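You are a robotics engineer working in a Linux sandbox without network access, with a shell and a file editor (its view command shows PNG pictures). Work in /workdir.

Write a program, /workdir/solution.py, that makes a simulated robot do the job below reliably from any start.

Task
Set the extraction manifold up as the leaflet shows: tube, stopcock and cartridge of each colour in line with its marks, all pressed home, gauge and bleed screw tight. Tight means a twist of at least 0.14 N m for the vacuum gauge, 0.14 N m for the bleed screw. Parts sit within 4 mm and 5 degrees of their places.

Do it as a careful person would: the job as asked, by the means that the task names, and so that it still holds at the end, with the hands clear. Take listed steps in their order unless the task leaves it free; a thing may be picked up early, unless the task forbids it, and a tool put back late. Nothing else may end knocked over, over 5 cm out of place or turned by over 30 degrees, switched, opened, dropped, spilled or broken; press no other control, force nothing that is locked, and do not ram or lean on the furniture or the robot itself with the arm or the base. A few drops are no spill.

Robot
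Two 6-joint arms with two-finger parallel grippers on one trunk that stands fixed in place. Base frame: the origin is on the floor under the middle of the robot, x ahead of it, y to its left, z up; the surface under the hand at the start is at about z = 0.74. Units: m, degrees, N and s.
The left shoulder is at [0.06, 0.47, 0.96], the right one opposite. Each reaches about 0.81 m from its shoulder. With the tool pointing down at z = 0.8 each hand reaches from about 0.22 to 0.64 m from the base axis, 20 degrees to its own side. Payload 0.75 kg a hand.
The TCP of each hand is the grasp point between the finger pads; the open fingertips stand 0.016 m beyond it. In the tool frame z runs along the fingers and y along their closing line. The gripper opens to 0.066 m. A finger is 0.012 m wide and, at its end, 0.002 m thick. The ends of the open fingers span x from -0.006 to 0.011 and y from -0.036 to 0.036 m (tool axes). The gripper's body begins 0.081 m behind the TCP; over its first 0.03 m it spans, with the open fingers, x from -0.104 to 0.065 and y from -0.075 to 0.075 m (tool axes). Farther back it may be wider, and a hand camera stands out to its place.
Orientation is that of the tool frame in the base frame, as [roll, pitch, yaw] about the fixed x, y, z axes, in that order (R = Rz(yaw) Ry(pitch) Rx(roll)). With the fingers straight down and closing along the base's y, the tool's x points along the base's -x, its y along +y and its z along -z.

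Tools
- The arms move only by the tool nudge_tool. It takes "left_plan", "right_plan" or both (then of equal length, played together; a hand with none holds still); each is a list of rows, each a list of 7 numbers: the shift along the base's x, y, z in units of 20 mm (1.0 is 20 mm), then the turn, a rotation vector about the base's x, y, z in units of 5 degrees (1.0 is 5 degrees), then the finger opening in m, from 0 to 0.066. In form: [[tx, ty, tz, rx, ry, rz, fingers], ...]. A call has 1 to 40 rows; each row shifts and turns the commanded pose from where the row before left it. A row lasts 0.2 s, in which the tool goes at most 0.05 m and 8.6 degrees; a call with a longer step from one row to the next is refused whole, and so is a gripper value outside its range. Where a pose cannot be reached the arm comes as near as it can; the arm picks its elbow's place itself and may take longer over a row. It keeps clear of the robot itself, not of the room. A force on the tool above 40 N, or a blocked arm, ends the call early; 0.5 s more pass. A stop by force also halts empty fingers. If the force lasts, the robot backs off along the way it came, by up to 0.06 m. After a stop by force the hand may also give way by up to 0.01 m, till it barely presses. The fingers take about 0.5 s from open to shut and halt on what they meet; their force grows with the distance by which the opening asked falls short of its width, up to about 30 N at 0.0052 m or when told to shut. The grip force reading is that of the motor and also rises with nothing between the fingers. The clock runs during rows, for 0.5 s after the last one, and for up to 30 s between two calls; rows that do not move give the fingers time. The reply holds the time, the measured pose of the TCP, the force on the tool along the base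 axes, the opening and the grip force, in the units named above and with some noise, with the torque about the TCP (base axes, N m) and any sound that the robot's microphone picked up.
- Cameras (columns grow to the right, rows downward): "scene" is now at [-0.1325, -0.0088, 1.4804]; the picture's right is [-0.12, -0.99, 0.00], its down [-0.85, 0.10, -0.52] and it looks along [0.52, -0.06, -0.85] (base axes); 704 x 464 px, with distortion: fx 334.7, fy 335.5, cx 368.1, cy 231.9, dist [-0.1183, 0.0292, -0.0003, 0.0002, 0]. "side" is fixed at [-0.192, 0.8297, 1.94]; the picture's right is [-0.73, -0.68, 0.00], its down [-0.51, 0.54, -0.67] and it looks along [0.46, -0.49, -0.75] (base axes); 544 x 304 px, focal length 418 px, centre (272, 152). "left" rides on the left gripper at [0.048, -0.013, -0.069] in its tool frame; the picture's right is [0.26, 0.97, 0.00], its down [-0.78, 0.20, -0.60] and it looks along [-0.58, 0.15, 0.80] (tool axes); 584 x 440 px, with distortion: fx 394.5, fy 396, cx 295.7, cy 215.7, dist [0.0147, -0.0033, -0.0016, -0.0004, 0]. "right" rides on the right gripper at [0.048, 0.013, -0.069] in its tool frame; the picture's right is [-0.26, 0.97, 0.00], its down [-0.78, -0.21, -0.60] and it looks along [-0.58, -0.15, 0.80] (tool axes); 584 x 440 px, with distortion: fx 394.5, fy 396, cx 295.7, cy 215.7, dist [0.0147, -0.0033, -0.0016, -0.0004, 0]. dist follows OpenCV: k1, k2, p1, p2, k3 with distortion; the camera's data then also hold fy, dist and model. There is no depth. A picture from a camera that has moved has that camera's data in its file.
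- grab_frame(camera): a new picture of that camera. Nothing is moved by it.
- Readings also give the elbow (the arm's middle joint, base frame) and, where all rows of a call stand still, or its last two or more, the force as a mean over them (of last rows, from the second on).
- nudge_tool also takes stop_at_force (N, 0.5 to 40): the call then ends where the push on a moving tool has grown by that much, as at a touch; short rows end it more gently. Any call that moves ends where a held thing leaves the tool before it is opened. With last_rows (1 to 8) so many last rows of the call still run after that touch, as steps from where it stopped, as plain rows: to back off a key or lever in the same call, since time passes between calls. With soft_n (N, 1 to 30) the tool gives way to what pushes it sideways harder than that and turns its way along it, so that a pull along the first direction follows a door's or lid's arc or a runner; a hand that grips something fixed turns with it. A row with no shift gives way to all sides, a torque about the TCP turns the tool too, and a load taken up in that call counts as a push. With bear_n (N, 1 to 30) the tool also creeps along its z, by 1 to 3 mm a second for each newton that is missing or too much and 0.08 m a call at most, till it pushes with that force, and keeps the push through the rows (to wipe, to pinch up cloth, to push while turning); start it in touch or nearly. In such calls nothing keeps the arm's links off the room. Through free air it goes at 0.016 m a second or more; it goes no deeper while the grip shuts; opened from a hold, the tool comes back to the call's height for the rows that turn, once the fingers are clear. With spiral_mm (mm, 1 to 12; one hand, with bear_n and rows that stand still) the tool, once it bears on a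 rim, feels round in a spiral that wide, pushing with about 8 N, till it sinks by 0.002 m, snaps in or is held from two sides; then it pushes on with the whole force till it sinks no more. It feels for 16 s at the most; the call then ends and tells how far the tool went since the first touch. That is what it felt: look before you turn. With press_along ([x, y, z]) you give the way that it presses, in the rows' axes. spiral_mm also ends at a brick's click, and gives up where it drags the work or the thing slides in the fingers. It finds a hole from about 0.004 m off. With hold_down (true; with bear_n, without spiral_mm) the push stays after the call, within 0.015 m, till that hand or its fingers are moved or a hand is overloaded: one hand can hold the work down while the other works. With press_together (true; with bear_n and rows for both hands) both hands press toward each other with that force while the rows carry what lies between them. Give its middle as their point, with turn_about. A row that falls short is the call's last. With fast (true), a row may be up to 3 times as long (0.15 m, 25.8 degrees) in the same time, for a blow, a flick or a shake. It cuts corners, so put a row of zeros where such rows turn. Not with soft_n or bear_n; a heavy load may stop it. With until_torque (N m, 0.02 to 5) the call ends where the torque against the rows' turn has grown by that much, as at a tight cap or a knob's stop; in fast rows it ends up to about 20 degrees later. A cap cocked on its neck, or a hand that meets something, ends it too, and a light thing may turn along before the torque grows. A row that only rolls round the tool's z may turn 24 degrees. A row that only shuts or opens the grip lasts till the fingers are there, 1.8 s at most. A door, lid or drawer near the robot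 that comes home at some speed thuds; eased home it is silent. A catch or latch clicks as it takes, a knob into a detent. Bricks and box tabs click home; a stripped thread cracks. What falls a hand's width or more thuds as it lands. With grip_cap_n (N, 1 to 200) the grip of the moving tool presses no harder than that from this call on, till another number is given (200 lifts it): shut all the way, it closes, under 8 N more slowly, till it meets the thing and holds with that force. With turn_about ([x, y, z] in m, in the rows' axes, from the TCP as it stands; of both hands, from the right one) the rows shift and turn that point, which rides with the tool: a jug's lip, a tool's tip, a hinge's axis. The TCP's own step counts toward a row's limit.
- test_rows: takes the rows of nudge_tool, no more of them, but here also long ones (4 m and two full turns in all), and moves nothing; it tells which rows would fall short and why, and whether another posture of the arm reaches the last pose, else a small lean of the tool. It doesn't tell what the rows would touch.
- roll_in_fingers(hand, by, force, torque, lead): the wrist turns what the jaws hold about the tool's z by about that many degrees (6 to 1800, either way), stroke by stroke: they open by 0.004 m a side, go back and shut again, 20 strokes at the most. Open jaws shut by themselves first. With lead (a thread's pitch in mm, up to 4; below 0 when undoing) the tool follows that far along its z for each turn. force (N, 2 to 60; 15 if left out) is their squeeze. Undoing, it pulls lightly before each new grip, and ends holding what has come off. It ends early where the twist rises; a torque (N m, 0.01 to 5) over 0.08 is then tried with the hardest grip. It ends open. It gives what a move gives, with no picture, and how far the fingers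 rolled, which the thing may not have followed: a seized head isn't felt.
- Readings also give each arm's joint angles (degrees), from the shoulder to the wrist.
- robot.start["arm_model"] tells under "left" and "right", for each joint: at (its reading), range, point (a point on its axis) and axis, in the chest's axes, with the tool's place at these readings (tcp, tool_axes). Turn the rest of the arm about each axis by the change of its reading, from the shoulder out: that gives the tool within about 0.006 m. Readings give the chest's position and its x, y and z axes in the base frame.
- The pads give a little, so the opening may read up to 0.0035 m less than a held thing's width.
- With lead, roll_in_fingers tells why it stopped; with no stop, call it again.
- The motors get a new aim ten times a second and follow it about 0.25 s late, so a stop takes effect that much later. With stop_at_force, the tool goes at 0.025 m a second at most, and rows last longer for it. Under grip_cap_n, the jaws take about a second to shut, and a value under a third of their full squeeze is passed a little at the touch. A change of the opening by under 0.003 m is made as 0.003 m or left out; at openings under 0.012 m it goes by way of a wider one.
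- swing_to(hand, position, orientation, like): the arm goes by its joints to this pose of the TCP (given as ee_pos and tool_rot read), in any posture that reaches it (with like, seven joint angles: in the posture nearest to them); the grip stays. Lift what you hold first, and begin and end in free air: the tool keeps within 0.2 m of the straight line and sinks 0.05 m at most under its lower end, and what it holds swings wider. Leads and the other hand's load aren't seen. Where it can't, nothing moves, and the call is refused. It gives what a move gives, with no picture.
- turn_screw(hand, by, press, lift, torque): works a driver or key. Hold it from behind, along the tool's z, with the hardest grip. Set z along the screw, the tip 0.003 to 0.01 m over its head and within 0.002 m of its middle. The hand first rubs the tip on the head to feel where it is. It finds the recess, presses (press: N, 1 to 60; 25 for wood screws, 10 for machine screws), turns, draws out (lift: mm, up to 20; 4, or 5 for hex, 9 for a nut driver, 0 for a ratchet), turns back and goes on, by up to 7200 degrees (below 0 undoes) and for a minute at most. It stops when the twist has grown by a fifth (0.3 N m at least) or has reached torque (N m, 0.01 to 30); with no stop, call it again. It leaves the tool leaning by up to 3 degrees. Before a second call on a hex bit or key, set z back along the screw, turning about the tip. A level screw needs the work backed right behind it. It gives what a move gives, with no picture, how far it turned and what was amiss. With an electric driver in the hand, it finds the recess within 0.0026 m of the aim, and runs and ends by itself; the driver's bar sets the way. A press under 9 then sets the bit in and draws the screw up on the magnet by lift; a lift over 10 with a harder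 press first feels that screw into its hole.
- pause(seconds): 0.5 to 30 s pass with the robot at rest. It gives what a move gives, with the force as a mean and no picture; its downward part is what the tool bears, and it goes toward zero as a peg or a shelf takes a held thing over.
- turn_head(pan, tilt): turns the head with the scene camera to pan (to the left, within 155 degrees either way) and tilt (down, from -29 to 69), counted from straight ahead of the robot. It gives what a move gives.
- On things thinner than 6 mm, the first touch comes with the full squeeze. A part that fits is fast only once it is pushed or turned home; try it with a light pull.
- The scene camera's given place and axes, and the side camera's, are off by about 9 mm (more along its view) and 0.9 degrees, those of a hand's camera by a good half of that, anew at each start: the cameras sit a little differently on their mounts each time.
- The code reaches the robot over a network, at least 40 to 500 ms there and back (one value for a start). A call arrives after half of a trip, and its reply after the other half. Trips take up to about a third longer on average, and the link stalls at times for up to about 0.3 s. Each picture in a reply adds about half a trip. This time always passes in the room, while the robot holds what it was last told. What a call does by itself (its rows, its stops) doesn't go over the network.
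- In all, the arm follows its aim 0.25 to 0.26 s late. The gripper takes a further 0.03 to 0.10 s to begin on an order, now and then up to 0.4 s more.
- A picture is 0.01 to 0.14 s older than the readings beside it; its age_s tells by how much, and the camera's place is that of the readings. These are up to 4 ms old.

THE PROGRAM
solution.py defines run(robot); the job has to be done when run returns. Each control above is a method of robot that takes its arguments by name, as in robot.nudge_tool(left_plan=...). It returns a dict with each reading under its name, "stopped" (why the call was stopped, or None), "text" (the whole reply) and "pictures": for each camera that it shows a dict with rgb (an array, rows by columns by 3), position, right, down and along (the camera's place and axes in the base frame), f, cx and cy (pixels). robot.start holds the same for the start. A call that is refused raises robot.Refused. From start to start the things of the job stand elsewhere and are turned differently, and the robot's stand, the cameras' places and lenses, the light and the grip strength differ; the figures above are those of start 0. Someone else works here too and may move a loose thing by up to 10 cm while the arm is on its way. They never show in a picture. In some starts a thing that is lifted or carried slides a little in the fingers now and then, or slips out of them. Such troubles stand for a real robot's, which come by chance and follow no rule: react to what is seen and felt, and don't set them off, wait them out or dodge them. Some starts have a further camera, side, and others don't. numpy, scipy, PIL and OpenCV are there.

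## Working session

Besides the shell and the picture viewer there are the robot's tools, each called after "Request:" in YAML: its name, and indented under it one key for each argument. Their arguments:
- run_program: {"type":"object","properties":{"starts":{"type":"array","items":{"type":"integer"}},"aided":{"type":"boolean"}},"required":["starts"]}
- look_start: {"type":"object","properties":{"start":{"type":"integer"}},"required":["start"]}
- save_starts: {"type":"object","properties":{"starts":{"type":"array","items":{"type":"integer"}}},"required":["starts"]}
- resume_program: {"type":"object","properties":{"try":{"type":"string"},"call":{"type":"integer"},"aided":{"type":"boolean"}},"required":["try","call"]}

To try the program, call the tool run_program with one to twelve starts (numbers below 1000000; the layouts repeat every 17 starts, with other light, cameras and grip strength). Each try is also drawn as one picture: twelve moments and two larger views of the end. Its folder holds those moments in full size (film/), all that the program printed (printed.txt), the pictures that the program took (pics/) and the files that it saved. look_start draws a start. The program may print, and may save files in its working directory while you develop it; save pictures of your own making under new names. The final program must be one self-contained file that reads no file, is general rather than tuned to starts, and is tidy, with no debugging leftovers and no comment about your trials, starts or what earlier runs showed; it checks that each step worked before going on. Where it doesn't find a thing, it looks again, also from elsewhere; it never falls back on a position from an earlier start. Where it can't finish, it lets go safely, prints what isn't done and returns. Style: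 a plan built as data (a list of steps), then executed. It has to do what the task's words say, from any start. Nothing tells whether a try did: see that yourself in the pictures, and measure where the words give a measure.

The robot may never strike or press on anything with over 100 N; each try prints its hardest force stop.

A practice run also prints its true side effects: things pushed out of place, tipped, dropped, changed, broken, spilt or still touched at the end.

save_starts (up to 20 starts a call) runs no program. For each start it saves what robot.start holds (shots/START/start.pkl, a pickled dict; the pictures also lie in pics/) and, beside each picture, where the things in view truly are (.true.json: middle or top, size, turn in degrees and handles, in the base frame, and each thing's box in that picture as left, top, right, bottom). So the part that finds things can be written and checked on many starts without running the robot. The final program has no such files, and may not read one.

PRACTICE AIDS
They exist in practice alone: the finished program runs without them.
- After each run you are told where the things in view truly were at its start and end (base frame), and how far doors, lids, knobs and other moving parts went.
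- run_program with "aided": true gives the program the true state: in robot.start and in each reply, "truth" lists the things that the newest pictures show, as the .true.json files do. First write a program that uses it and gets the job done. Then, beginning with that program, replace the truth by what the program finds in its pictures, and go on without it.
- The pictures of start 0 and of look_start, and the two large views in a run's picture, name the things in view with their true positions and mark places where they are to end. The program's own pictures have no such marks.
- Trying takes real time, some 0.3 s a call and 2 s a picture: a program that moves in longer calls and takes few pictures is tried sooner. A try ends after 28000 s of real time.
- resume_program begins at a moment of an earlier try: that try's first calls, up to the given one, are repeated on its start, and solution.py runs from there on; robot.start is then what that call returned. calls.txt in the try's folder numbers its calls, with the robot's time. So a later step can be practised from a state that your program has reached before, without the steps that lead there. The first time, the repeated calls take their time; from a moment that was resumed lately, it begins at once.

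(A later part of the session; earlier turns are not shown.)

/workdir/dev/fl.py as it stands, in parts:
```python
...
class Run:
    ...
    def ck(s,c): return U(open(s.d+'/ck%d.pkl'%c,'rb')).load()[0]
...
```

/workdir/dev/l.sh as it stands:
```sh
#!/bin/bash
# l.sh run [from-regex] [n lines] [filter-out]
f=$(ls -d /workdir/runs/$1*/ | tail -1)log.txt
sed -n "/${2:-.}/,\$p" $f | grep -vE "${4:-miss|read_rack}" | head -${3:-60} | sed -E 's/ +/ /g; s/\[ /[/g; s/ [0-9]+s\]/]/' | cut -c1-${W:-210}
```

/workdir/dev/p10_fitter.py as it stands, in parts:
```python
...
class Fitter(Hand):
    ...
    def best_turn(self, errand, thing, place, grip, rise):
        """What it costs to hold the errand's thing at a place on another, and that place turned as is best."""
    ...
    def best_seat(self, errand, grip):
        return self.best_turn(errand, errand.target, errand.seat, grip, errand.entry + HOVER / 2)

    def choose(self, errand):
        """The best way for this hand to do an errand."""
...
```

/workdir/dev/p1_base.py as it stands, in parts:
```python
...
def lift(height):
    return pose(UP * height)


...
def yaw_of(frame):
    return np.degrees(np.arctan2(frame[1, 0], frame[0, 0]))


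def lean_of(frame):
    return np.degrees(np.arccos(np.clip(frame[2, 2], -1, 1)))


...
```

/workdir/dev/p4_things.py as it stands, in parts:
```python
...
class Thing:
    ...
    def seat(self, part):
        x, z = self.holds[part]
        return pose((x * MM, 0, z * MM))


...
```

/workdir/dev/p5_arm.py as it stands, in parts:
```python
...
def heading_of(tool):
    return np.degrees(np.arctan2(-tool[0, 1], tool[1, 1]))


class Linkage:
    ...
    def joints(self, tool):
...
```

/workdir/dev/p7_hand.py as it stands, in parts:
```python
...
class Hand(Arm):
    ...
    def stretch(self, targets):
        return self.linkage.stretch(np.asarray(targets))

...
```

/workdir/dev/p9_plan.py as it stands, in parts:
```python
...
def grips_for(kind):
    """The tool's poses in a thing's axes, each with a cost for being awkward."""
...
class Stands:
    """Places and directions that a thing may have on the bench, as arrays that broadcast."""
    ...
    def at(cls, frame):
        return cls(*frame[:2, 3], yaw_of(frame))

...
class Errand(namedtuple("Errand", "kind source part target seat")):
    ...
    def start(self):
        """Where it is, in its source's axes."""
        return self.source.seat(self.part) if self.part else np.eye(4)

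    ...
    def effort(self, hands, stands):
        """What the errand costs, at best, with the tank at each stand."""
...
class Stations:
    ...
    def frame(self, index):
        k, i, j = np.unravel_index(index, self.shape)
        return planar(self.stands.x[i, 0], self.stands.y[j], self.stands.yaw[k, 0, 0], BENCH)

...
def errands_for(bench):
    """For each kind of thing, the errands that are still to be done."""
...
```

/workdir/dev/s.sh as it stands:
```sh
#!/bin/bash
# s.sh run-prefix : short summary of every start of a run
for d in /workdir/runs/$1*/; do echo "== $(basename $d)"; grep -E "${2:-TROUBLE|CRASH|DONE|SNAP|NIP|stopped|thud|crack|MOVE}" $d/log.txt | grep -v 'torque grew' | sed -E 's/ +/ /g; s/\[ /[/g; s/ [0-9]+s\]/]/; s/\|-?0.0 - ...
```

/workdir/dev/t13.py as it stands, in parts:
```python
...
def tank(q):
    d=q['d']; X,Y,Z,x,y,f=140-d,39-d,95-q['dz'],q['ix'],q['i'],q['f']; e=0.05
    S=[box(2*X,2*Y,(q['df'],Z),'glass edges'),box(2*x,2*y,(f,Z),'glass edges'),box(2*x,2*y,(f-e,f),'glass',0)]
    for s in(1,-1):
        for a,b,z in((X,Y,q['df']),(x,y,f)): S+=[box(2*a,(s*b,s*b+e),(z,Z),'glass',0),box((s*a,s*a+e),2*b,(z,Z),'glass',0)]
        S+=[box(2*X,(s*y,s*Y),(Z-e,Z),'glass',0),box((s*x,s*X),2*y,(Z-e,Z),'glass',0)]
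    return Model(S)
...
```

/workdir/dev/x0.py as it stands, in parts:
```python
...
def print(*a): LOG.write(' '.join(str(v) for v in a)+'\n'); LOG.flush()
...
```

```bash
cd /workdir/runs; for s in 18 25 20 24; do d=035_start$s; echo $d $(stat -c %y $d/ck0.pkl | cut -c12-19) $(stat -c %y $d/log.txt | cut -c12-19) $(ls $d/pics/*.png | wc -l) pics $(wc -l < $d/calls.txt) calls; done; ls -la --time-style=full-iso 035_start20 | awk '{print $7,$9}' | grep -E "p0[0-9]0|p[1-3][05]0" | cut -c1-8,19- | tr '\n' ' '; cd ../dev; grep -E "######" ../runs/035_start20/log.txt; W=150 ./s.sh 035_start20 'STROKE|NIP|TUG|over '| head -90
```

```text
035_start18 23:14:09 23:35:13 160 pics 509 calls
035_start25 23:14:10 23:53:22 321 pics 1048 calls
035_start20 23:14:08 23:47:09 290 pics 971 calls
035_start24 23:14:09 23:34:05 153 pics 484 calls
23:14:48 p010.jpg 23:15:34 p020.jpg 23:16:23 p030.jpg 23:16:58 p040.jpg 23:17:27 p050.jpg 23:18:00 p060.jpg 23:18:33 p070.jpg 23:19:06 p080.jpg 23:20:21 p090.jpg 23:21:21 p100.jpg 23:30:32 p150.jpg 23:40:21 p200.jpg 23:44:12 p250.jpg [0 0s] ###### 0 find the things
[37 102s] ###### 1 bring the tank within reach for the carrier
[37 102s] ###### 2 set the carrier into the tank
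[63 159s] ###### 3 bring the tank within reach for the tubes
[63 159s] ###### 4 put the tubes into the carrier
[188 319s] ###### 5 bring the tank within reach for the lid and its parts
[201 347s] ###### 6 put the lid on
[237 412s] ###### 7 screw the gauge in
[497 815s] ###### 8 screw the bleed screw in
[632 1180s] ###### 9 press the stopcocks home
[823 1412s] ###### 10 press the cartridges home
[970 1607s] ###### 11 take the hands away
== 035_start20
[81] over (-0.7, 0) (-0.6 0.0 51.3|0.1 -0.1 0.0)
[105] over (-0.7, 0) (-1.2 -0.4 51.9|-0.1 0.1 -0.1)
[129] over (-0.7, 0) (-1.4 -0.2 51.8|0.1 0.1 -0.1)
[153] over (-0.7, 0) (-1.1 0.7 51.2|0.1 0.4 -0.1)
[179] over (-0.7, 0) (-0.9 0.4 52.1|-0.0 0.1 -0.0)
[259] over (-0.7, 0) (0.1 0.4 5.6|-0.1 -0.3 -0.1)
[264] TUG risen 10.1 lid 9.8 (0.3 0.4 -1.9|-0.3 0.1 -25.1)
[283] STROKE 0.08 z48.5 False
[289] STROKE 0.05 z48.4 False
[294] STROKE 0.03 z48.4 False
[299] STROKE 0.12 z48.4 False
[304] STROKE 0.08 z48.4 False
[310] STROKE 0.05 z48.3 False
[315] STROKE -0.13 z48.4 True
[318] NIP [0.24 0.28 0.27] friction 0.06
[325] STROKE -0.28 z48.3 True
[328] NIP [0.21 0.54 0.71] friction 0.06
[334] STROKE -0.30 z48.3 True
[337] NIP [0.2 0.5 0.68] friction 0.06
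[342] STROKE -0.29 z48.2 True
[345] NIP [0.18 0.38 0.56] friction 0.06
[350] STROKE -0.31 z48.2 True
[353] NIP [0.11 0.41 0.57] friction 0.06
[359] STROKE -0.28 z48.1 True
[362] NIP [0.19 0.46 0.71] friction 0.06
[367] STROKE -0.29 z48.1 True
[370] NIP [0.18 0.4 0.57] friction 0.06
[375] STROKE -0.31 z48.0 True
[378] NIP [0.15 0.4 0.6 ] friction 0.06
[383] STROKE -0.30 z48.0 True
[386] NIP [0.18 0.41 0.59] friction 0.06
[391] STROKE -0.26 z47.9 True
[394] NIP [0.14 0.41 0.57] friction 0.06
[401] STROKE -0.26 z47.9 True
[404] NIP [0.12 0.55 0.67] friction 0.06
[409] STROKE -0.23 z47.9 True
[412] NIP [0.24 0.45 0.57] friction 0.06
[420] STROKE -0.30 z47.8 True
[423] NIP [0.11 0.46 0.67] friction 0.06
[428] STROKE -0.28 z47.8 True
[431] NIP [0.1 0.45 0.61] friction 0.06
[436] STROKE -0.28 z47.8 True
[439] NIP [0.11 0.43 0.62] friction 0.06
[444] STROKE -0.28 z47.8 True
[447] NIP [0.19 0.4 0.55] friction 0.06
[458] STROKE -0.28 z47.7 True
[461] NIP [0.24 0.55 0.69] friction 0.06
[466] STROKE -0.28 z47.7 True
[469] NIP [0.2 0.47 0.61] friction 0.06
[473] nudge l 8 go<rise<recover F [-0.6 1.7 -6.5] w54.2 z931.5
[482] STROKE -0.25 z47.7 True
[485] NIP [0.2 0.69 0.75] friction 0.06
[490] STROKE -0.18 z45.0 True
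[493] NIP [0.24 0.58 0.75] friction 0.06
[513] over (-0.7, 0) (-1.0 0.5 6.1|-0.1 -0.2 0.1)
[518] TUG risen 2.6 lid 2.3 (-2.0 1.2 2.3|0.5 0.3 -25.2)
[535] STROKE 0.02 z48.5 False
[541] STROKE 0.04 z49.6 False
[546] STROKE 0.07 z49.5 False
[555] STROKE 0.04 z49.5 False
[561] STROKE 0.04 z48.4 False
[569] STROKE 0.05 z48.4 False
[575] STROKE 0.02 z47.7 False
[585] STROKE 0.05 z46.9 False
[590] STROKE 0.03 z46.6 False
[598] STROKE 0.02 z45.6 False
[605] STROKE 0.08 z45.0 False
[610] STROKE 0.05 z44.9 False
[623] STROKE -0.16 z44.2 True
[628] NIP [0.17 0.23 0.24 0.25 0.27] friction 0.04
[652] over (-0.7, 0) (0.0 -0.2 13.0|-0.1 0.0 -0.1)
[676] over (-0.7, 0) (-0.1 -1.0 13.2|-0.1 0.1 -0.1)
[680] TUG risen 7.2 lid 0.1 (0.4 -2.4 14.4|-6.3 -0.6 1.0)
[683] over (-1.8, 0) (-0.6 -1.7 11.3|-0.2 0.1 -0.1)
[748] over (-0.7, 0) (0.7 -0.1 11.9|0.1 -0.3 -0.0)
[781] over (-0.7, 0) (0.2 -0.5 12.3 0.0)
[808] over (-0.7, 0) (-0.7 -0.4 11.8|0.0 0.1 0.2)
[840] over (-0.7, 0) (0.2 0.6 11.0|0.0 -0.2 0.1)
[869] over (-0.7, 0) (-0.9 -1.0 10.8|-0.1 0.2 0.0)
[896] over (-0.7, 0) (-0.4 -0.5 12.4|0.2 -0.1 -0.2)
[923] over (-0.7, 0) (-1.0 -0.8 12.2|-0.2 0.0 -0.3)
[933] TUG risen 9.8 lid 12.6 (-0.7 0.2 4.8|-0.3 0.6 0.1)
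[958] over (-0.7, 0) (-0.0 -0.0 10.0|0.0 -0.2 -0.0)
```

```bash
cd /workdir/dev; W=190 ./l.sh 035_start20 '^.259 ' 75 'miss|read_rack|nudge.*(go<|grip<)' | cut -c1-190; cat m.py
```

```text
[259] fit p104 regard_load<look<line_up<approach s0.53 w0.42 d1.01 n57 ch [-0.2 0.2 0.5] [-0. -0.2 0.1]
[259] fit p104 look<line_up<approach<insert s0.93 w0.58 d0.86 n163 ch [0.3 -0.2 0. ] [0. -0. 0.2]
[259] over (-0.7, 0) (0.1 0.4 5.6|-0.1 -0.3 -0.1)
[259] TRUE unseen lid gauge
[260] nudge r 4 lower<thread_in<insert<deliver F [-4.6 -7. 3.7] w38.6 z884.9
[261] fit p105 regard_load<load_over<thread_in<insert s0.58 w0.51 d0.93 n57 ch [-0.1 0.2 0.4] [-0.2 -0.1 0.1]
[261] load (-0.4 1.0 -1.9|-0.4 0.1 0.0) slid (0.8 -0.3 1.0|-0.3 -0.1 0.1)
[262] nudge r 26 lower<thread_in<insert<deliver F [-2.6 -10.3 -0.4] w38.6 z883.7
[263] nudge r 5 lower<tug<thread_in<insert F [-2. -9.9 -7.7] w38.6 z893.8
[264] fit p106 regard_load<tug<thread_in<insert s0.52 w0.46 d1.04 n58 ch [0. 0.2 0.3] [0. -0.1 0.1]
[264] fit p106 tug<thread_in<insert<deliver s0.79 w0.71 d0.42 n194 ch [-1.1 -0.3 4.8] [-0.7 0.5 0.2]
[264] TUG risen 10.1 lid 9.8 (0.3 0.4 -1.9|-0.3 0.1 -25.1)
[265] nudge r 5 lower<tug<thread_in<insert F [4.6 5.6 0.3] w38.6 z886.8
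[266] nudge r 6 push<tug<thread_in<insert F [-7.9 -20.2 7. ] w38.6 z883.4
[267] nudge r 2 ease<push<tug<thread_in F [-7.9 -24.4 -5.7] w38.6 z887.7
[267] TRUE unseen lid gauge
[270] fit p107 check_part<insert<deliver<fit s0.70 w0.30 d0.56 n193 ch [-1.7 -0.1 -0.6] [0. -0.1 0.2]
[270] fit p107 check_part<insert<deliver<fit s0.80 w0.64 d0.71 n69 ch [0. -0. -1.4] [0.7 -0.2 -0. ]
[270] CHECK gauge (0.0 -0.0 -1.4|0.7 -0.2 -0.0) s0.80
[270] TRUE unseen lid gauge
[271] CK 271 step 7
[274] fit p108 find<look<approach<tighten s0.87 w0.70 d0.65 n221 ch [-0.9 3.3 -1.4] [-0.1 -0.1 -0.3]
[276] fit p109 look<line_up<approach<tighten s0.91 w0.88 d0.41 n223 ch [-0.3 -0.1 -0.5] [0.2 0. 0.2]
[278] fit p110 look<line_up<approach<tighten s0.77 w0.67 d0.30 n269 ch [-0.2 -0.1 0.1] [0.1 0.1 0.3]
[281] fit p111 look<line_up<approach<tighten s0.78 w0.67 d0.28 n281 ch [-0. -0.2 0. ] [0.1 0.1 0. ]
[283] nudge l 40 roll<tighten<screw_in {'until_torque': 0.15} F [-0.9 -0.7 3.8] w38.4 z886.2
[283] STROKE 0.08 z48.5 False
[287] fit p112 check_part<tighten<screw_in s0.66 w0.49 d0.29 n294 ch [-0.5 0.5 -0.4] [0.1 0. 0.1]
[287] fit p112 check_part<tighten<screw_in s0.84 w0.71 d0.57 n83 ch [0. 0.2 -0.1] [0.3 0. -0. ]
[287] CHECK gauge (0.0 0.2 -0.1|0.3 0.0 -0.0) s0.84
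[289] nudge l 40 roll<tighten<screw_in {'until_torque': 0.15} F [-3.3 3.3 4.9] w38.4 z885.9
[289] STROKE 0.05 z48.4 False
[292] fit p113 check_part<tighten<screw_in s0.59 w0.46 d0.32 n284 ch [0.4 0.3 -0.6] [0.1 0.1 0.1]
[292] fit p113 check_part<tighten<screw_in s0.84 w0.68 d0.58 n80 ch [0. -0. -0.] [0.4 0.1 -0. ]
[292] CHECK gauge (0.0 -0.0 -0.0|0.4 0.1 -0.0) s0.84
[294] nudge l 40 roll<tighten<screw_in {'until_torque': 0.15} F [1.1 -1.7 -0.5] w38.6 z890.2
[294] STROKE 0.03 z48.4 False
[297] fit p114 check_part<tighten<screw_in s0.60 w0.44 d0.31 n274 ch [0.5 -0.6 -0.6] [0.1 -0. 0.1]
[297] fit p114 check_part<tighten<screw_in s0.82 w0.68 d0.58 n80 ch [-0.1 0.1 -0.1] [0.3 0.1 0. ]
[297] CHECK gauge (-0.1 0.1 -0.1|0.3 0.1 0.0) s0.82
[299] nudge l 40 roll<tighten<screw_in {'until_torque': 0.15} F [-3.9 5.5 2.6] w38.6 z887.5
[299] STROKE 0.12 z48.4 False
[302] fit p115 check_part<tighten<screw_in s0.60 w0.41 d0.30 n284 ch [0.4 0.3 -0.4] [0.1 -0. 0.2]
[302] fit p115 check_part<tighten<screw_in s0.85 w0.68 d0.57 n80 ch [-0. 0. 0.] [0.2 0.1 -0. ]
[302] CHECK gauge (-0.0 0.0 0.0|0.2 0.1 -0.0) s0.85
[304] nudge l 40 roll<tighten<screw_in {'until_torque': 0.15} F [-0.8 1.9 -0.8] w38.6 z888.0
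[304] STROKE 0.08 z48.4 False
[307] fit p116 check_part<tighten<screw_in s0.60 w0.44 d0.33 n266 ch [-0.7 -1.2 -0.9] [0.2 -0. 0.3]
[307] fit p116 check_part<tighten<screw_in s0.89 w0.81 d0.57 n78 ch [-0.1 0. -0. ] [0.3 0.2 -0. ]
[307] CHECK gauge (-0.1 0.0 -0.0|0.3 0.2 -0.0) s0.89
[310] nudge l 40 roll<tighten<screw_in {'until_torque': 0.15} F [2. -1.6 0.1] w38.4 z884.5
[310] STROKE 0.05 z48.3 False
[313] fit p117 check_part<tighten<screw_in s0.57 w0.40 d0.31 n282 ch [-1.4 0.1 -0.3] [0.2 -0.1 0.4]
[313] fit p117 check_part<tighten<screw_in s0.86 w0.72 d0.57 n81 ch [-0.1 -0. 0. ] [0.4 0.1 -0. ]
[313] CHECK gauge (-0.1 -0.0 0.0|0.4 0.1 -0.0) s0.86
[315] nudge l 40 roll<tighten<screw_in {'until_torque': 0.15} F [2.2 -2.7 1.8] w38.2 z885.3 stopped in row 24 (left hand): the torque grew by the amount asked; the commanded pose is now the 
[315] STROKE -0.13 z48.4 True
[316] nudge l 3 roll<nip<tighten<screw_in F [1.3 -2.4 2.2] w38.2 z885.3
[317] nudge l 3 roll<nip<tighten<screw_in F [1. -2. 0.9] w38.2 z885.3
[318] nudge l 3 roll<nip<tighten<screw_in F [1.5 -1.8 1.1] w38.2 z885.3
[318] NIP [0.24 0.28 0.27] friction 0.06
[323] fit p118 check_part<tighten<screw_in s0.56 w0.38 d0.33 n279 ch [1.4 -0. -0.4] [0.1 0. 0.2]
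[323] fit p118 check_part<tighten<screw_in s0.86 w0.70 d0.58 n81 ch [-0.1 0.1 -0.1] [0.4 0.2 0. ]
[323] CHECK gauge (-0.1 0.1 -0.1|0.4 0.2 0.0) s0.86
[325] nudge l 40 roll<tighten<screw_in {'until_torque': 0.15} F [3.7 -3. 3.8] w38.2 z885.1 stopped in row 3 (left hand): the torque grew by the amount asked; the commanded pose is now the me
[325] STROKE -0.28 z48.3 True
[326] nudge l 3 roll<nip<tighten<screw_in F [-0.3 0.3 0.9] w38.2 z885.1
[327] nudge l 3 roll<nip<tighten<screw_in F [-1.1 1.5 -0.3] w38.2 z885.4
[328] nudge l 3 roll<nip<tighten<screw_in F [-3.3 3. 0.8] w38.2 z885.4
[328] NIP [0.21 0.54 0.71] friction 0.06
[331] fit p119 check_part<tighten<screw_in s0.58 w0.42 d0.30 n304 ch [-0.4 1.3 0.1] [0.1 -0. 0. ]
[331] fit p119 check_part<tighten<screw_in s0.85 w0.76 d0.56 n84 ch [-0.1 0.2 -0.1] [0.4 0. -0. ]
[331] CHECK gauge (-0.1 0.2 -0.1|0.4 0.0 -0.0) s0.85
[334] nudge l 40 roll<tighten<screw_in {'until_torque': 0.15} F [0. -0.6 -0.2] w38.2 z885.4 stopped in row 3 (left hand): the torque grew by the amount asked; the commanded pose is now the m
[334] STROKE -0.30 z48.3 True
# m.py run cols scale n n n ... : montage of overlay pictures -> /tmp/a.png
from dv import *
d=rundir(sys.argv[1]); sc=float(sys.argv[3])
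sheet([cv2.resize(cv2.imread(d+'/p%03d.jpg'%int(n))[...,::-1],None,fx=sc,fy=sc,interpolation=cv2.INTER_AREA) for n in sys.argv[4:]],int(sys.argv[2]))
```

```bash
cd /workdir/dev; W=170 ./l.sh 035_start25 '^.69[0-9] .*=====' 70 'miss|read_rack|nudge.*(go<|ease)|fit p.*look' | sed 's/<insert<deliver//; s/<fit//; s/ base.*//' | cut -c1-150
```

```text
[699] ===== yellow stopcock right cost 0.42 tilt 20 head 65 turns 0 0
[706] nudge r 1 grip<close_on<fetch F [0.8 0.4 6.6] w10.9 z781.9
[708] fit p190 regard_load<fetch s0.74 w0.53 d1.53 n58 ch [-0.2 0. 0.1] [0.4 -0.2 0.4]
[715] over (-0.7, 0) (0.5 -1.0 11.8|-0.4 -0.2 -0.1)
[715] TRUE yellow stopcock in lid [-39.2 -6. 139. ] yaw -1.0 tilts 0 1 foot [0.861, 0.897]
[716] nudge r 5 lower<snap_in F [1.7 0.9 -2.6] w10.5 z884.2
[717] fit p194 regard_load<load_over<snap_in<insert s0.78 w0.71 d1.62 n50 ch [-0.1 0. 0.1] [0.2 -0.1 -0.2]
[717] load (0.3 0.1 2.0|0.1 0.2 -0.6) slid (0.8 1.0 0.6|0.2 -0.1 -0.4)
[717] TRUE yellow stopcock in lid [-39.7 -4.7 129. ] yaw -1.0 tilts 0 1 foot [0.851, 0.887]
[718] nudge r 6 push<snap_in F [-2.1 -1.9 16.2] w10.5 z883.0
[719] PUSH 10 False [1.1 1.9 6.8]
[720] fit p195 regard_load<load_over<snap_in<insert s0.75 w0.66 d1.60 n55 ch [-0.1 0.1 0.1] [-0.2 -0.1 -0.3]
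[720] load (-1.0 2.2 8.8|0.3 0.1 -0.0) slid (0.8 0.8 0.6|-0.2 -0.1 -0.5)
[720] TRUE yellow stopcock in lid [-41.1 -2.9 136. ] yaw -1.0 tilts 0 0 foot [0.858, 0.894]
[721] nudge r 6 push<snap_in F [-11.3 -15.8 18. ] w10.5 z889.5
[722] PUSH 16 False [0.9 1.2 1.7]
[723] fit p196 regard_load<load_over<snap_in<insert s0.80 w0.70 d1.59 n60 ch [-0.1 0.1 0.5] [-0.4 0.3 -1. ]
[723] load (-1.8 3.7 10.9|0.2 0.1 -0.6) slid (0.6 0.8 1.0|-0.3 0.3 -1.2)
[723] TRUE yellow stopcock in lid [-41.6 -1.6 138. ] yaw -1.0 tilts 0 1 foot [0.86, 0.896]
[724] nudge r 6 push<snap_in F [1.6 2.3 23.1] w10.5 z885.2
[725] PUSH 21 False [-0.7 0.4 -6.8]
[726] fit p197 regard_load<load_over<snap_in<insert s0.26 w0.07 d2.04 n48 ch [-0.1 1.2 0.3] [0.3 -0. -2.7]
[726] fit p197 regard_load<load_over<snap_in<insert s0.75 w0.56 d2.87 n51 ch [0.2 0.2 5.5] [0.3 0.1 -8. ]
[726] load (-1.8 3.5 9.1|0.5 -1.0 -6.9) slid (0.9 1.2 6.0|0.3 0.1 -8.2)
[726] TRUE yellow stopcock in lid [-42.9 -2.1 136. ] yaw -8.0 tilts 0 0 foot [0.858, 0.895]
[727] nudge r 9 lower<snap_in F [11.8 22.3 0.3] w10.5 z884.6
[728] nudge r 6 push<snap_in F [-2.9 -2.5 26.5] w10.5 z873.7
[729] PUSH 26 False [-2.1 0.4 -11.5]
[730] fit p198 regard_load<load_over<snap_in<insert s0.28 w0.19 d2.09 n35 ch [-0.2 0.4 -0. ] [0.2 -0. -1. ]
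[730] fit p198 regard_load<load_over<snap_in<insert s0.28 w0.09 d3.50 n42 ch [0.2 0.2 3.7] [3. -0.7 -2.5]
[730] load (-2.7 1.6 -2.4|-0.2 -0.5 0.2) slid (0.9 1.2 6.0|0.3 0.1 -8.2)
[730] TRUE yellow stopcock in lid [-43.3 -3. 135. ] yaw -2.0 tilts 0 3 foot [0.857, 0.894]
[733] fit p199 check_part s0.78 w0.52 d0.22 n426 ch [-0.1 -0.2 0.1] [-0.5 -0.2 -0. ]
[733] fit p199 check_part s0.14 w0.09 d1.88 n54 ch [0. -0.3 -4.8] [0.5 0. 0.6]
[733] CHECK stopcock (0.0 -0.3 -4.8|0.5 0.0 0.6) s0.14
[733] TROUBLE Trouble the stopcock is not in its place @ check_part:1818<insert:1720<deliver:2059:2051
[733] TRUE manifold tank [0.435, -0.001, 0.787] -65.0 0 [0.74, 0.835]
[734] CK 734 step 9
[734] ===== green stopcock right cost 0.06 tilt 20 head 102 turns 0 0
[743] nudge r 1 grip<close_on<fetch F [-2.5 -1.1 4.9] w10.9 z783.6
[745] fit p203 regard_load<fetch s0.86 w0.86 d1.55 n54 ch [-0.4 0.4 0. ] [0.3 -0.2 -0.3]
[751] over (-0.7, 0) (-0.6 -0.1 13.6|0.1 0.1 -0.2)
[751] TRUE green stopcock in lid [-6.6 -4.7 140. ] yaw -1.0 tilts 0 1 foot [0.862, 0.899]
[752] nudge r 6 lower<snap_in F [2.9 3.8 5.3] w10.5 z885.7
[753] fit p207 regard_load<load_over<snap_in<insert s0.88 w0.87 d1.60 n52 ch [-0.3 0.6 0.5] [-1.3 -0.4 -4.3]
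[753] load (0.5 0.2 2.4|-1.7 -0.7 -1.4) slid (0.3 -0.6 -0.1|-1.3 -0.5 -4.2)
[753] TRUE green stopcock in lid [-6.2 -3.7 130. ] yaw -2.0 tilts 0 4 foot [0.851, 0.888]
[754] nudge r 5 lower<snap_in F [10.5 14. 0.5] w10.5 z885.1
[755] nudge r 6 push<snap_in F [5.8 9.2 19.1] w10.5 z884.6
[756] PUSH 10 False [-0.4 0.3 -0.7]
[757] fit p208 regard_load<load_over<snap_in<insert s0.84 w0.84 d1.61 n52 ch [-0.3 0.6 0.6] [-1.2 -0.3 -4.3]
[757] load (0.2 0.1 1.7|0.3 -0.2 0.1) slid (0.3 -0.6 -0.0|-1.2 -0.4 -4.3)
[757] TRUE green stopcock in lid [-6.2 -3.7 128. ] yaw 0.0 tilts 0 1 foot [0.85, 0.887]
[758] nudge r 6 push<snap_in F [-5.6 -8. 19.8] w10.5 z884.4
[759] PUSH 16 False [-0.6 -0.1 0. ]
[760] fit p209 regard_load<load_over<snap_in<insert s0.88 w0.87 d1.58 n52 ch [-0.2 0.6 0.6] [-1. -0.2 -4.8]
[760] load (0.0 -0.4 1.8|0.1 -0.0 -0.3) slid (0.2 -0.4 0.0|-0.9 -0.3 -4.8)
[760] TRUE green stopcock in lid [-6.2 -3.7 128. ] yaw -1.0 tilts 0 1 foot [0.85, 0.887]
[761] nudge r 6 push<snap_in F [3.7 4.2 23.6] w10.5 z880.3 heard: snap
[762] PUSH 21 True [-1.1 -1.6 -4.7]
[763] fit p210 regard_load<load_over<snap_in<insert s0.64 w0.19 d1.87 n34 ch [-0.4 2.3 2.8] [-0.5 -0. -0.1]
[763] fit p210 regard_load<load_over<snap_in<insert s0.79 w0.60 d2.66 n43 ch [-0.3 1. 4.2] [0.6 0.1 -5.8]
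[763] load (0.9 -1.1 0.6|1.4 0.1 -1.2) slid (-0.0 0.7 3.5|0.6 0.0 -5.7)
[763] TRUE green stopcock in lid [-6.6 -4.7 127. ] yaw -2.0 tilts 0 0 foot [0.849, 0.885]
[766] fit p211 check_part s0.73 w0.53 d0.36 n486 ch [0.7 -1.7 0. ] [-0.2 0.1 0.1]
[766] fit p211 check_part s0.89 w0.85 d1.17 n70 ch [0.1 0.2 0.3] [0.3 0.1 -2. ]
[766] CHECK stopcock (0.1 0.2 0.3|0.3 0.1 -2.0) s0.89
[766] TRUE green stopcock in lid [-6.6 -4.7 127. ] yaw -2.0 tilts 0 0 foot [0.849, 0.885]
[767] CK 767 step 9
[767] ===== blue stopcock right cost 0.08 tilt 10 head 102 turns 0 0
```

```bash
cd /workdir/dev; grep -nE "=====" ../runs/035_start25/log.txt | tail -11 | cut -c1-120; W=170 ./l.sh 035_start20 '^.676 .*over' 48 'miss|read_rack|nudge.*(go<|ease|lower|push)|fit p' | sed 's/<insert<deliver//; s/<fit//; s/ base.*//; s/ slid.*//' | cut -c1-150
```

```text
1053:[536 949s] ===== bleed screw right cost 0.01 tilt 10 head -0 turns 105 105
1284:[661 1308s] ===== red stopcock right cost 0.90 tilt 35 head 65 turns 0 0
1361:[699 1364s] ===== yellow stopcock right cost 0.42 tilt 20 head 65 turns 0 0
1435:[734 1414s] ===== green stopcock right cost 0.06 tilt 20 head 102 turns 0 0
1503:[767 1458s] ===== blue stopcock right cost 0.08 tilt 10 head 102 turns 0 0
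1567:[798 1500s] ===== purple stopcock right cost 0.04 tilt 10 head 102 turns 0 0
1625:[825 1535s] ===== purple cartridge left cost 0.30 tilt 42 head -0 turns 90 15
1695:[860 1592s] ===== blue cartridge left cost 0.14 tilt 35 head -0 turns 45 15
1754:[889 1636s] ===== green cartridge left cost 0.20 tilt 28 head -0 turns 15 15
1977:[981 1757s] ===== yellow cartridge left cost 0.12 tilt 35 head -0 turns 60 15
2051:[1017 1810s] ===== red cartridge left cost 0.04 tilt 20 head -0 turns 60 15
[676] over (-0.7, 0) (-0.1 -1.0 13.2|-0.1 0.1 -0.1)
[676] TRUE yellow stopcock in lid [-40.1 -6.4 141. ] yaw 1.0 tilts 0 1 foot [0.862, 0.899]
[678] load (-0.3 -0.7 7.4|-6.2 -0.3 0.7)
[678] TRUE yellow stopcock in lid [-40.5 -5. 135. ] yaw 2.0 tilts 0 7 foot [0.856, 0.894]
[680] TUG risen 7.2 lid 0.1 (0.4 -2.4 14.4|-6.3 -0.6 1.0)
[683] over (-1.8, 0) (-0.6 -1.7 11.3|-0.2 0.1 -0.1)
[683] TRUE yellow stopcock in lid [-40.6 -7.2 139. ] yaw 1.0 tilts 0 1 foot [0.86, 0.897]
[685] load (0.7 0.1 0.9|0.3 -0.0 -0.2)
[685] TRUE yellow stopcock in lid [-40.1 -3.4 128. ] yaw 0.0 tilts 0 1 foot [0.85, 0.887]
[687] PUSH 10 False [-0.5 0.2 -0.1]
[688] load (0.5 0.0 0.9|0.3 -0.6 0.3)
[688] TRUE yellow stopcock in lid [-40.1 -3.4 128. ] yaw 1.0 tilts 0 1 foot [0.85, 0.886]
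[690] PUSH 16 True [-0.2 -0.2 -1.1]
[691] load (0.8 -0.1 -0.2|0.3 -0.3 -0.1)
[691] TRUE yellow stopcock in lid [-40.6 -4.3 127. ] yaw 0.0 tilts 0 0 foot [0.849, 0.885]
[694] CHECK stopcock (0.2 0.2 0.2|-0.0 -0.4 -0.6) s0.84
[694] TRUE yellow stopcock in lid [-39.7 -4.8 127. ] yaw 0.0 tilts 0 0 foot [0.849, 0.885]
[695] CK 695 step 9
[695] ===== green stopcock right cost 0.24 tilt 10 head 102 turns 0 0
[735] nudge r 1 grip<close_on<fetch F [-5.2 -5.3 21.7] w10.8 z785.5
[748] over (-0.7, 0) (0.7 -0.1 11.9|0.1 -0.3 -0.0)
[748] TRUE green stopcock in lid [-5.2 -5.1 140. ] yaw 0.0 tilts 0 0 foot [0.861, 0.898]
[750] load (-0.5 0.8 5.2|0.6 0.3 -0.0)
[750] TRUE green stopcock in lid [-6.1 -4.6 133. ] yaw 0.0 tilts 0 0 foot [0.855, 0.891]
[752] PUSH 10 False [-0.2 -0.6 -3. ]
[753] load (-0.1 0.2 2.4|-0.1 0.0 -0.9)
[753] TRUE green stopcock in lid [-6.1 -4.6 130. ] yaw 0.0 tilts 0 0 foot [0.852, 0.888]
[755] PUSH 16 False [-0. -0.1 -1.9]
[756] load (0.0 0.0 0.7|-0.1 -0.1 -0.7)
[756] TRUE green stopcock in lid [-6.1 -4.6 128. ] yaw 0.0 tilts 0 1 foot [0.85, 0.886]
[758] PUSH 21 True [0.1 -0.5 -1.2]
[759] load (0.6 0.0 -0.4|0.2 -0.0 -0.3)
[759] TRUE green stopcock in lid [-6.1 -4.6 127. ] yaw 1.0 tilts 0 1 foot [0.849, 0.885]
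[762] CHECK stopcock (-0.0 0.0 0.2|0.0 0.1 0.6) s0.86
[762] TRUE green stopcock in lid [-6.1 -4.6 127. ] yaw 1.0 tilts 0 0 foot [0.849, 0.885]
[763] CK 763 step 9
[763] ===== blue stopcock right cost 0.10 tilt 10 head 102 turns 0 0
[770] nudge r 1 grip<close_on<fetch F [2.6 1.2 8.4] w10.6 z781.9
[781] over (-0.7, 0) (0.2 -0.5 12.3|-0.0 -0.0 0.0)
[781] TRUE blue stopcock in lid [27.9 -5.7 140. ] yaw 0.0 tilts 0 1 foot [0.862, 0.898]
[783] load (0.5 0.2 0.6|-0.1 -0.0 -0.4)
[783] TRUE blue stopcock in lid [28.9 -4. 128. ] yaw 1.0 tilts 0 0 foot [0.85, 0.886]
[785] PUSH 10 False [-0.3 0.2 0.7]
[786] load (0.2 0.1 1.2|-0.1 -0.2 0.1)
[786] TRUE blue stopcock in lid [28.9 -4. 129. ] yaw 1.0 tilts 0 0 foot [0.851, 0.887]
[788] PUSH 16 True [-0.3 -0.6 -1.6]
[789] load (0.6 -0.6 -0.3|-0.1 -0.1 -0.1)
[789] TRUE blue stopcock in lid [27.5 -4.3 127. ] yaw 1.0 tilts 0 0 foot [0.849, 0.885]
```

```bash
cd /workdir/dev; W=150 ./l.sh 035_start25 '^.708 ' 44 'fit p|TRUE' | sed 's/<insert<deliver//; s/<fit//; s/ slid.*//' | cut -c1-110; cat > t53.py <<'EOF'
from fl import *
L=Run('035_start25')
for c in (661,699,734,767,798,825,889):
    crew=L.ck(c)
    for h in crew.hands:
        if not h.parked: print(c,h.side,'sag',np.degrees(h.sag).round(2),'play',np.degrees(h.play).round(2),'off',np.degrees(h.offsets).round(1),'st %.3f'%h.stretch(h.tool))
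EOF
python t53.py
```

```text
[709] nudge r 28 go<travel<approach<insert F [-9.1 -18.9 -4.2] w10.9 z917.9
[709] miss [-0.2 -2.1 -3.7] [-0.5 0.3 -0.2]
[711] nudge r 8 go<line_up<approach<insert F [-12.5 -18.9 -3.4] w10.9 z905.4
[711] miss [0.1 1. -0.5] [-0.1 -0. 0.1]
[713] nudge r 4 go<line_up<approach<insert F [12.7 22.6 0.6] w10.9 z889.3
[713] miss [-0.1 -0.4 -4.9] [-0.2 0.2 0. ]
[714] nudge r 3 go<line_up<approach<insert F [-1.6 -1.5 -5.6] w10.9 z894.0
[714] miss [0.1 -0.7 -0.2] [-0.3 0.2 0.1]
[715] over (-0.7, 0) (0.5 -1.0 11.8|-0.4 -0.2 -0.1)
[716] nudge r 5 lower<snap_in F [1.7 0.9 -2.6] w10.5 z884.2
[716] miss [0.9 -0.3 3.5] [0.2 -0.3 -0.1]
[717] load (0.3 0.1 2.0|0.1 0.2 -0.6)
[718] nudge r 6 push<snap_in F [-2.1 -1.9 16.2] w10.5 z883.0
[719] nudge r 2 ease<push<snap_in<insert F [-8.3 -14.2 -1.8] w10.5 z891.0
[719] PUSH 10 False [1.1 1.9 6.8]
[720] load (-1.0 2.2 8.8|0.3 0.1 -0.0)
[721] nudge r 6 push<snap_in F [-11.3 -15.8 18. ] w10.5 z889.5
[722] nudge r 3 ease<push<snap_in<insert F [-6.3 -11.9 -3.1] w10.5 z892.7
[722] PUSH 16 False [0.9 1.2 1.7]
[723] load (-1.8 3.7 10.9|0.2 0.1 -0.6)
[724] nudge r 6 push<snap_in F [1.6 2.3 23.1] w10.5 z885.2
[725] nudge r 3 ease<push<snap_in<insert F [-0.8 -2.6 -2.6] w10.5 z885.9
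[725] PUSH 21 False [-0.7 0.4 -6.8]
[726] load (-1.8 3.5 9.1|0.5 -1.0 -6.9)
[727] nudge r 9 lower<snap_in F [11.8 22.3 0.3] w10.5 z884.6
[727] miss [-0.1 1. -1.3] [-0.1 0.1 0. ]
[728] nudge r 6 push<snap_in F [-2.9 -2.5 26.5] w10.5 z873.7
[729] nudge r 3 ease<push<snap_in<insert F [-1.4 -2.4 -2.6] w10.5 z874.4
[729] PUSH 26 False [-2.1 0.4 -11.5]
[730] load (-2.7 1.6 -2.4|-0.2 -0.5 0.2)
[731] nudge r 1 grip<let_go F [-0.1 -0.4 -1.2] w22.9 z874.7 heard: thud
[732] nudge r 5 go<rise<let_go<insert F [0.1 1.7 -5.3] w23.2 z898.9 heard: thud
[732] miss [1. 0.4 -0.8] [0. -0.1 -0.2]
[733] CHECK stopcock (0.0 -0.3 -4.8|0.5 0.0 0.6) s0.14
[733] TROUBLE Trouble the stopcock is not in its place @ check_part:1818<insert:1720<deliver:2059:2051
[734] nudge r 8 go<rise<recover F [2.7 2.8 -4.5] w23.2 z950.1
[734] miss [1.3 0.9 1.2] [0.1 -0.4 -0.1]
[734] CK 734 step 9
[734] ===== green stopcock right cost 0.06 tilt 20 head 102 turns 0 0
[735] nudge r 22 go<travel<approach<fetch F [1.3 1.2 4.9] w23.2 z847.3
[735] miss [1.6 -0.6 0.5] [0. -0.4 0. ]
[737] nudge r 10 go<line_up<approach<fetch F [2.2 1.5 3.9] w23.2 z819.1
[737] miss [-1.5 0.8 0.7] [-0.1 0.2 0. ]
[739] nudge r 6 go<line_up<approach<fetch F [1.4 1.5 3.9] w23.2 z782.5
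661 right sag [ 0.72 -1.43 -1.6   0.23  0.54 -2.82] play [0.14 1.1  0.3  0.03 0.15 0.16] off [-0.7 -0.1  0.3  0.1  0.2  3. ] st 0.958
699 right sag [ 0.89 -1.76 -0.77 -0.44  0.03 -2.56] play [0.13 1.25 0.41 0.06 0.23 0.15] off [-0.7 -0.1  0.3  0.1  0.2  3. ] st 0.965
734 right sag [ 0.83 -1.81 -0.66 -0.32 -0.05 -2.6 ] play [0.17 1.34 0.42 0.08 0.22 0.17] off [-0.7 -0.1  0.3  0.1  0.2  3. ] st 0.976
767 right sag [ 0.77 -1.89 -0.48 -0.13 -0.24 -2.72] play [0.16 1.29 0.4  0.1  0.18 0.17] off [-0.7 -0.1  0.3  0.1  0.2  3. ] st 0.913
798 right sag [ 0.79 -1.93 -0.53 -0.08 -0.17 -2.71] play [0.15 1.34 0.45 0.11 0.27 0.15] off [-0.7 -0.1  0.3  0.1  0.2  3. ] st 0.949
825 right sag [ 0.81 -1.71 -0.95 -0.01  0.15 -2.67] play [0.14 1.32 0.46 0.08 0.21 0.14] off [-0.7 -0.1  0.3  0.1  0.2  3. ] st 0.930
889 left sag [-0.51 -1.53 -0.49  3.73  1.98 -0.29] play [0.16 1.14 0.53 0.08 0.09 0.2 ] off [ 0.4 -0.1  0.1 -3.5 -2.2  1.6] st 0.922
```

```bash
cd /workdir/dev; grep -E "CK|goal|MOVE" ../runs/035_start24/log.txt | cut -c1-150 | awk 'NR<9 || /step [5-9]/' | uniq | head -30; cat > t54.py <<'EOF'
from fl import *
import sys
L=Run(sys.argv[1])
for c in map(int,sys.argv[2:]):
    crew=L.ck(c); b=crew.bench; E=errands_for(b); print(c,'tank',b.tank.frame[:2,3].round(4),round(yaw_of(b.tank.frame),1))
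    for kind in ('stopcock','cartridge'):
        al=sorted(E[kind],key=lambda e:e.seat[0,3])
        for e in (al[0],al[-1]):
            print('  ',e.name,'effort %.2f'%float(e.effort(crew.hands,Stands.at(b.tank.frame))), ['%.2f'%h.choose(e).cost for h in crew.hands] if b.lid in b.tank.stack else '')
    if b.lid in b.tank.stack:
        e=sorted(E['stopcock'],key=lambda e:e.seat[0,3])[0]; h=crew.hands[1]
        for g,a in grips_for('stopcock'):
            t=e.target.frame@e.seat@g
            if h.stretch(t)<1.0: print('     head %.0f tilt %.0f'%(heading_of(g),180-lean_of(g)),'st %.3f %.3f'%(h.stretch(t),h.stretch(lift(.023)@t)),np.degrees(h.linkage.joints(t)).round(0),'fetch %.2f'%h.best_turn(e,e.source,e.start,g,.04)[0],'seat %.2f'%h.best_seat(e,g)[0])
EOF
python t54.py 035_start24 $(grep -E "CK.*step 5" ../runs/035_start24/log.txt | head -1 | awk '{print $4}') 472
```

```text
[0 0s] CK 0 step 0
[39 108s] CK 39 step 1
[39 108s] MOVE left (0, -36, 0, 28, 1.0) (516.3 -28.0 740.0|0.0 0.0 -50.2) (456.3 -8.0 740.0|0.0 0.0 -60.2)
[52 142s] goal (456.3 -8.0 740.0|0.0 0.0 -60.2) tank (460.6 2.1 740.0|0.0 0.0 -60.1)
[52 142s] CK 52 step 2
[78 198s] CK 78 step 2
[78 198s] CK 78 step 3
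[215 400s] CK 215 step 5
[215 400s] CK 215 step 6
[245 457s] CK 245 step 6
[245 457s] CK 245 step 7
[296 547s] CK 296 step 7
[353 732s] CK 353 step 8
[381 781s] CK 381 step 8
[472 1073s] CK 472 step 9
[473 1076s] CK 473 step 9
[474 1078s] CK 474 step 9
[475 1081s] CK 475 step 9
[476 1084s] CK 476 step 9
[477 1086s] CK 477 step 9
[478 1089s] CK 478 step 9
[484 1101s] CK 484 step 9
215 tank [0.385 0.006] -88.2
   red stopcock effort 0.16 
   purple stopcock effort 0.01 
   red cartridge effort 0.01 
   purple cartridge effort 0.10 
472 tank [0.387 0.001] -89.8
   red stopcock effort 0.16 ['inf', 'inf']
   purple stopcock effort 0.00 ['inf', '0.03']
   red cartridge effort 0.01 ['0.01', 'inf']
   purple cartridge effort 0.11 ['0.15', 'inf']
     head 90 tilt 28 st 0.998 1.005 [ 67.  65.  19. -26.  84.  67.] fetch inf seat inf
     head 90 tilt 35 st 0.981 0.987 [ 69.  59.  34. -33.  76.  74.] fetch inf seat inf
     head 102 tilt 20 st 1.000 1.007 [ 64.  65.  18. -16.  84.  52.] fetch inf seat inf
     head 102 tilt 28 st 0.970 0.978 [ 66.  55.  39. -24.  70.  59.] fetch inf seat 0.21
     head 102 tilt 35 st 0.947 0.953 [ 68.  51.  49. -32.  62.  66.] fetch inf seat 0.12
     head 115 tilt 20 st 0.983 0.990 [ 63.  57.  33. -13.  74.  39.] fetch inf seat inf
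     head 115 tilt 28 st 0.946 0.953 [ 65.  50.  49. -20.  60.  46.] fetch inf seat 0.10
     head 115 tilt 35 st 0.915 0.922 [ 66.  46.  59. -29.  51.  54.] fetch inf seat 0.04
```

```bash
cd /workdir/dev; cat > t55.py <<'EOF'
from fl import *
L=Run('035_start24'); crew=L.ck(472); b=crew.bench; E=errands_for(b)
e=sorted(E['stopcock'],key=lambda e:e.seat[0,3])[0]; h=crew.hands[1]
print(np.degrees(h.linkage.limits).round(0).T, 'rack yaw',yaw_of(e.source.frame))
for g,a in grips_for('stopcock'):
    t=e.source.frame@e.start@g
    if 0<heading_of(g) and 180-lean_of(g)>15: print('head %.0f tilt %.0f'%(heading_of(g),180-lean_of(g)),'st %.3f'%h.stretch(t),np.degrees(h.linkage.joints(t)).round(0),np.degrees(h.linkage.joints(lift(.04)@t)).round(0))
EOF
python t55.py
```

```text
[[-175. -104.    2. -175. -105. -175.]
 [ 175.   70.  178.  175.  126.  175.]] rack yaw -103.15541959013878
head 90 tilt 20 st 0.656 [ 19.  29. 109. -24.  27.  53.] [ 19.  23. 108. -20.  33.  48.]
head 90 tilt 28 st 0.620 [ 22.  28. 115. -49.  21.  79.] [ 22.  22. 114. -39.  25.  68.]
head 90 tilt 35 st 0.591 [ 24.  28. 119. -79.  20. 110.] [ 24.  22. 119. -64.  23.  93.]
head 78 tilt 20 st 0.670 [ 21.  30. 107. -28.  32.  68.] [ 21.  25. 106. -24.  37.  64.]
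head 78 tilt 28 st 0.641 [ 24.  29. 112. -48.  28.  90.] [ 24.  24. 111. -41.  33.  81.]
head 78 tilt 35 st 0.618 [ 26.  30. 115. -68.  29. 111.] [ 26.  24. 115. -58.  32. 100.]
head 102 tilt 20 st 0.646 [ 18.  28. 111. -16.  23.  33.] [ 18.  23. 110. -13.  29.  29.]
head 102 tilt 28 st 0.605 [ 19.  27. 117. -44.  14.  61.] [ 19.  21. 116. -30.  19.  47.]
head 102 tilt 35 st 0.572 [ 20.  27. 121. -96.  12. 114.] [ 20.  20. 121. -66.  13.  83.]
head 65 tilt 20 st 0.690 [ 22.  32. 104. -29.  38.  82.] [ 22.  26. 103. -26.  43.  78.]
head 65 tilt 28 st 0.669 [ 25.  32. 107. -45.  37.  99.] [ 25.  26. 107. -40.  41.  93.]
head 65 tilt 35 st 0.655 [ 28.  32. 109. -58.  38. 113.] [ 28.  27. 109. -52.  42. 106.]
head 115 tilt 20 st 0.641 [ 16.  28. 111.  -4.  21.   7.] [ 16.  22. 111.  -3.  27.   6.]
head 115 tilt 28 st 0.598 [ 16.  26. 118. -13.   8.  17.] [ 16.  20. 117.  -7.  15.  11.]
head 115 tilt 35 st 0.563 [  16.   26.  123. -148.    4.  151.] [ 16.  19. 123. -39.   4.  42.]
```

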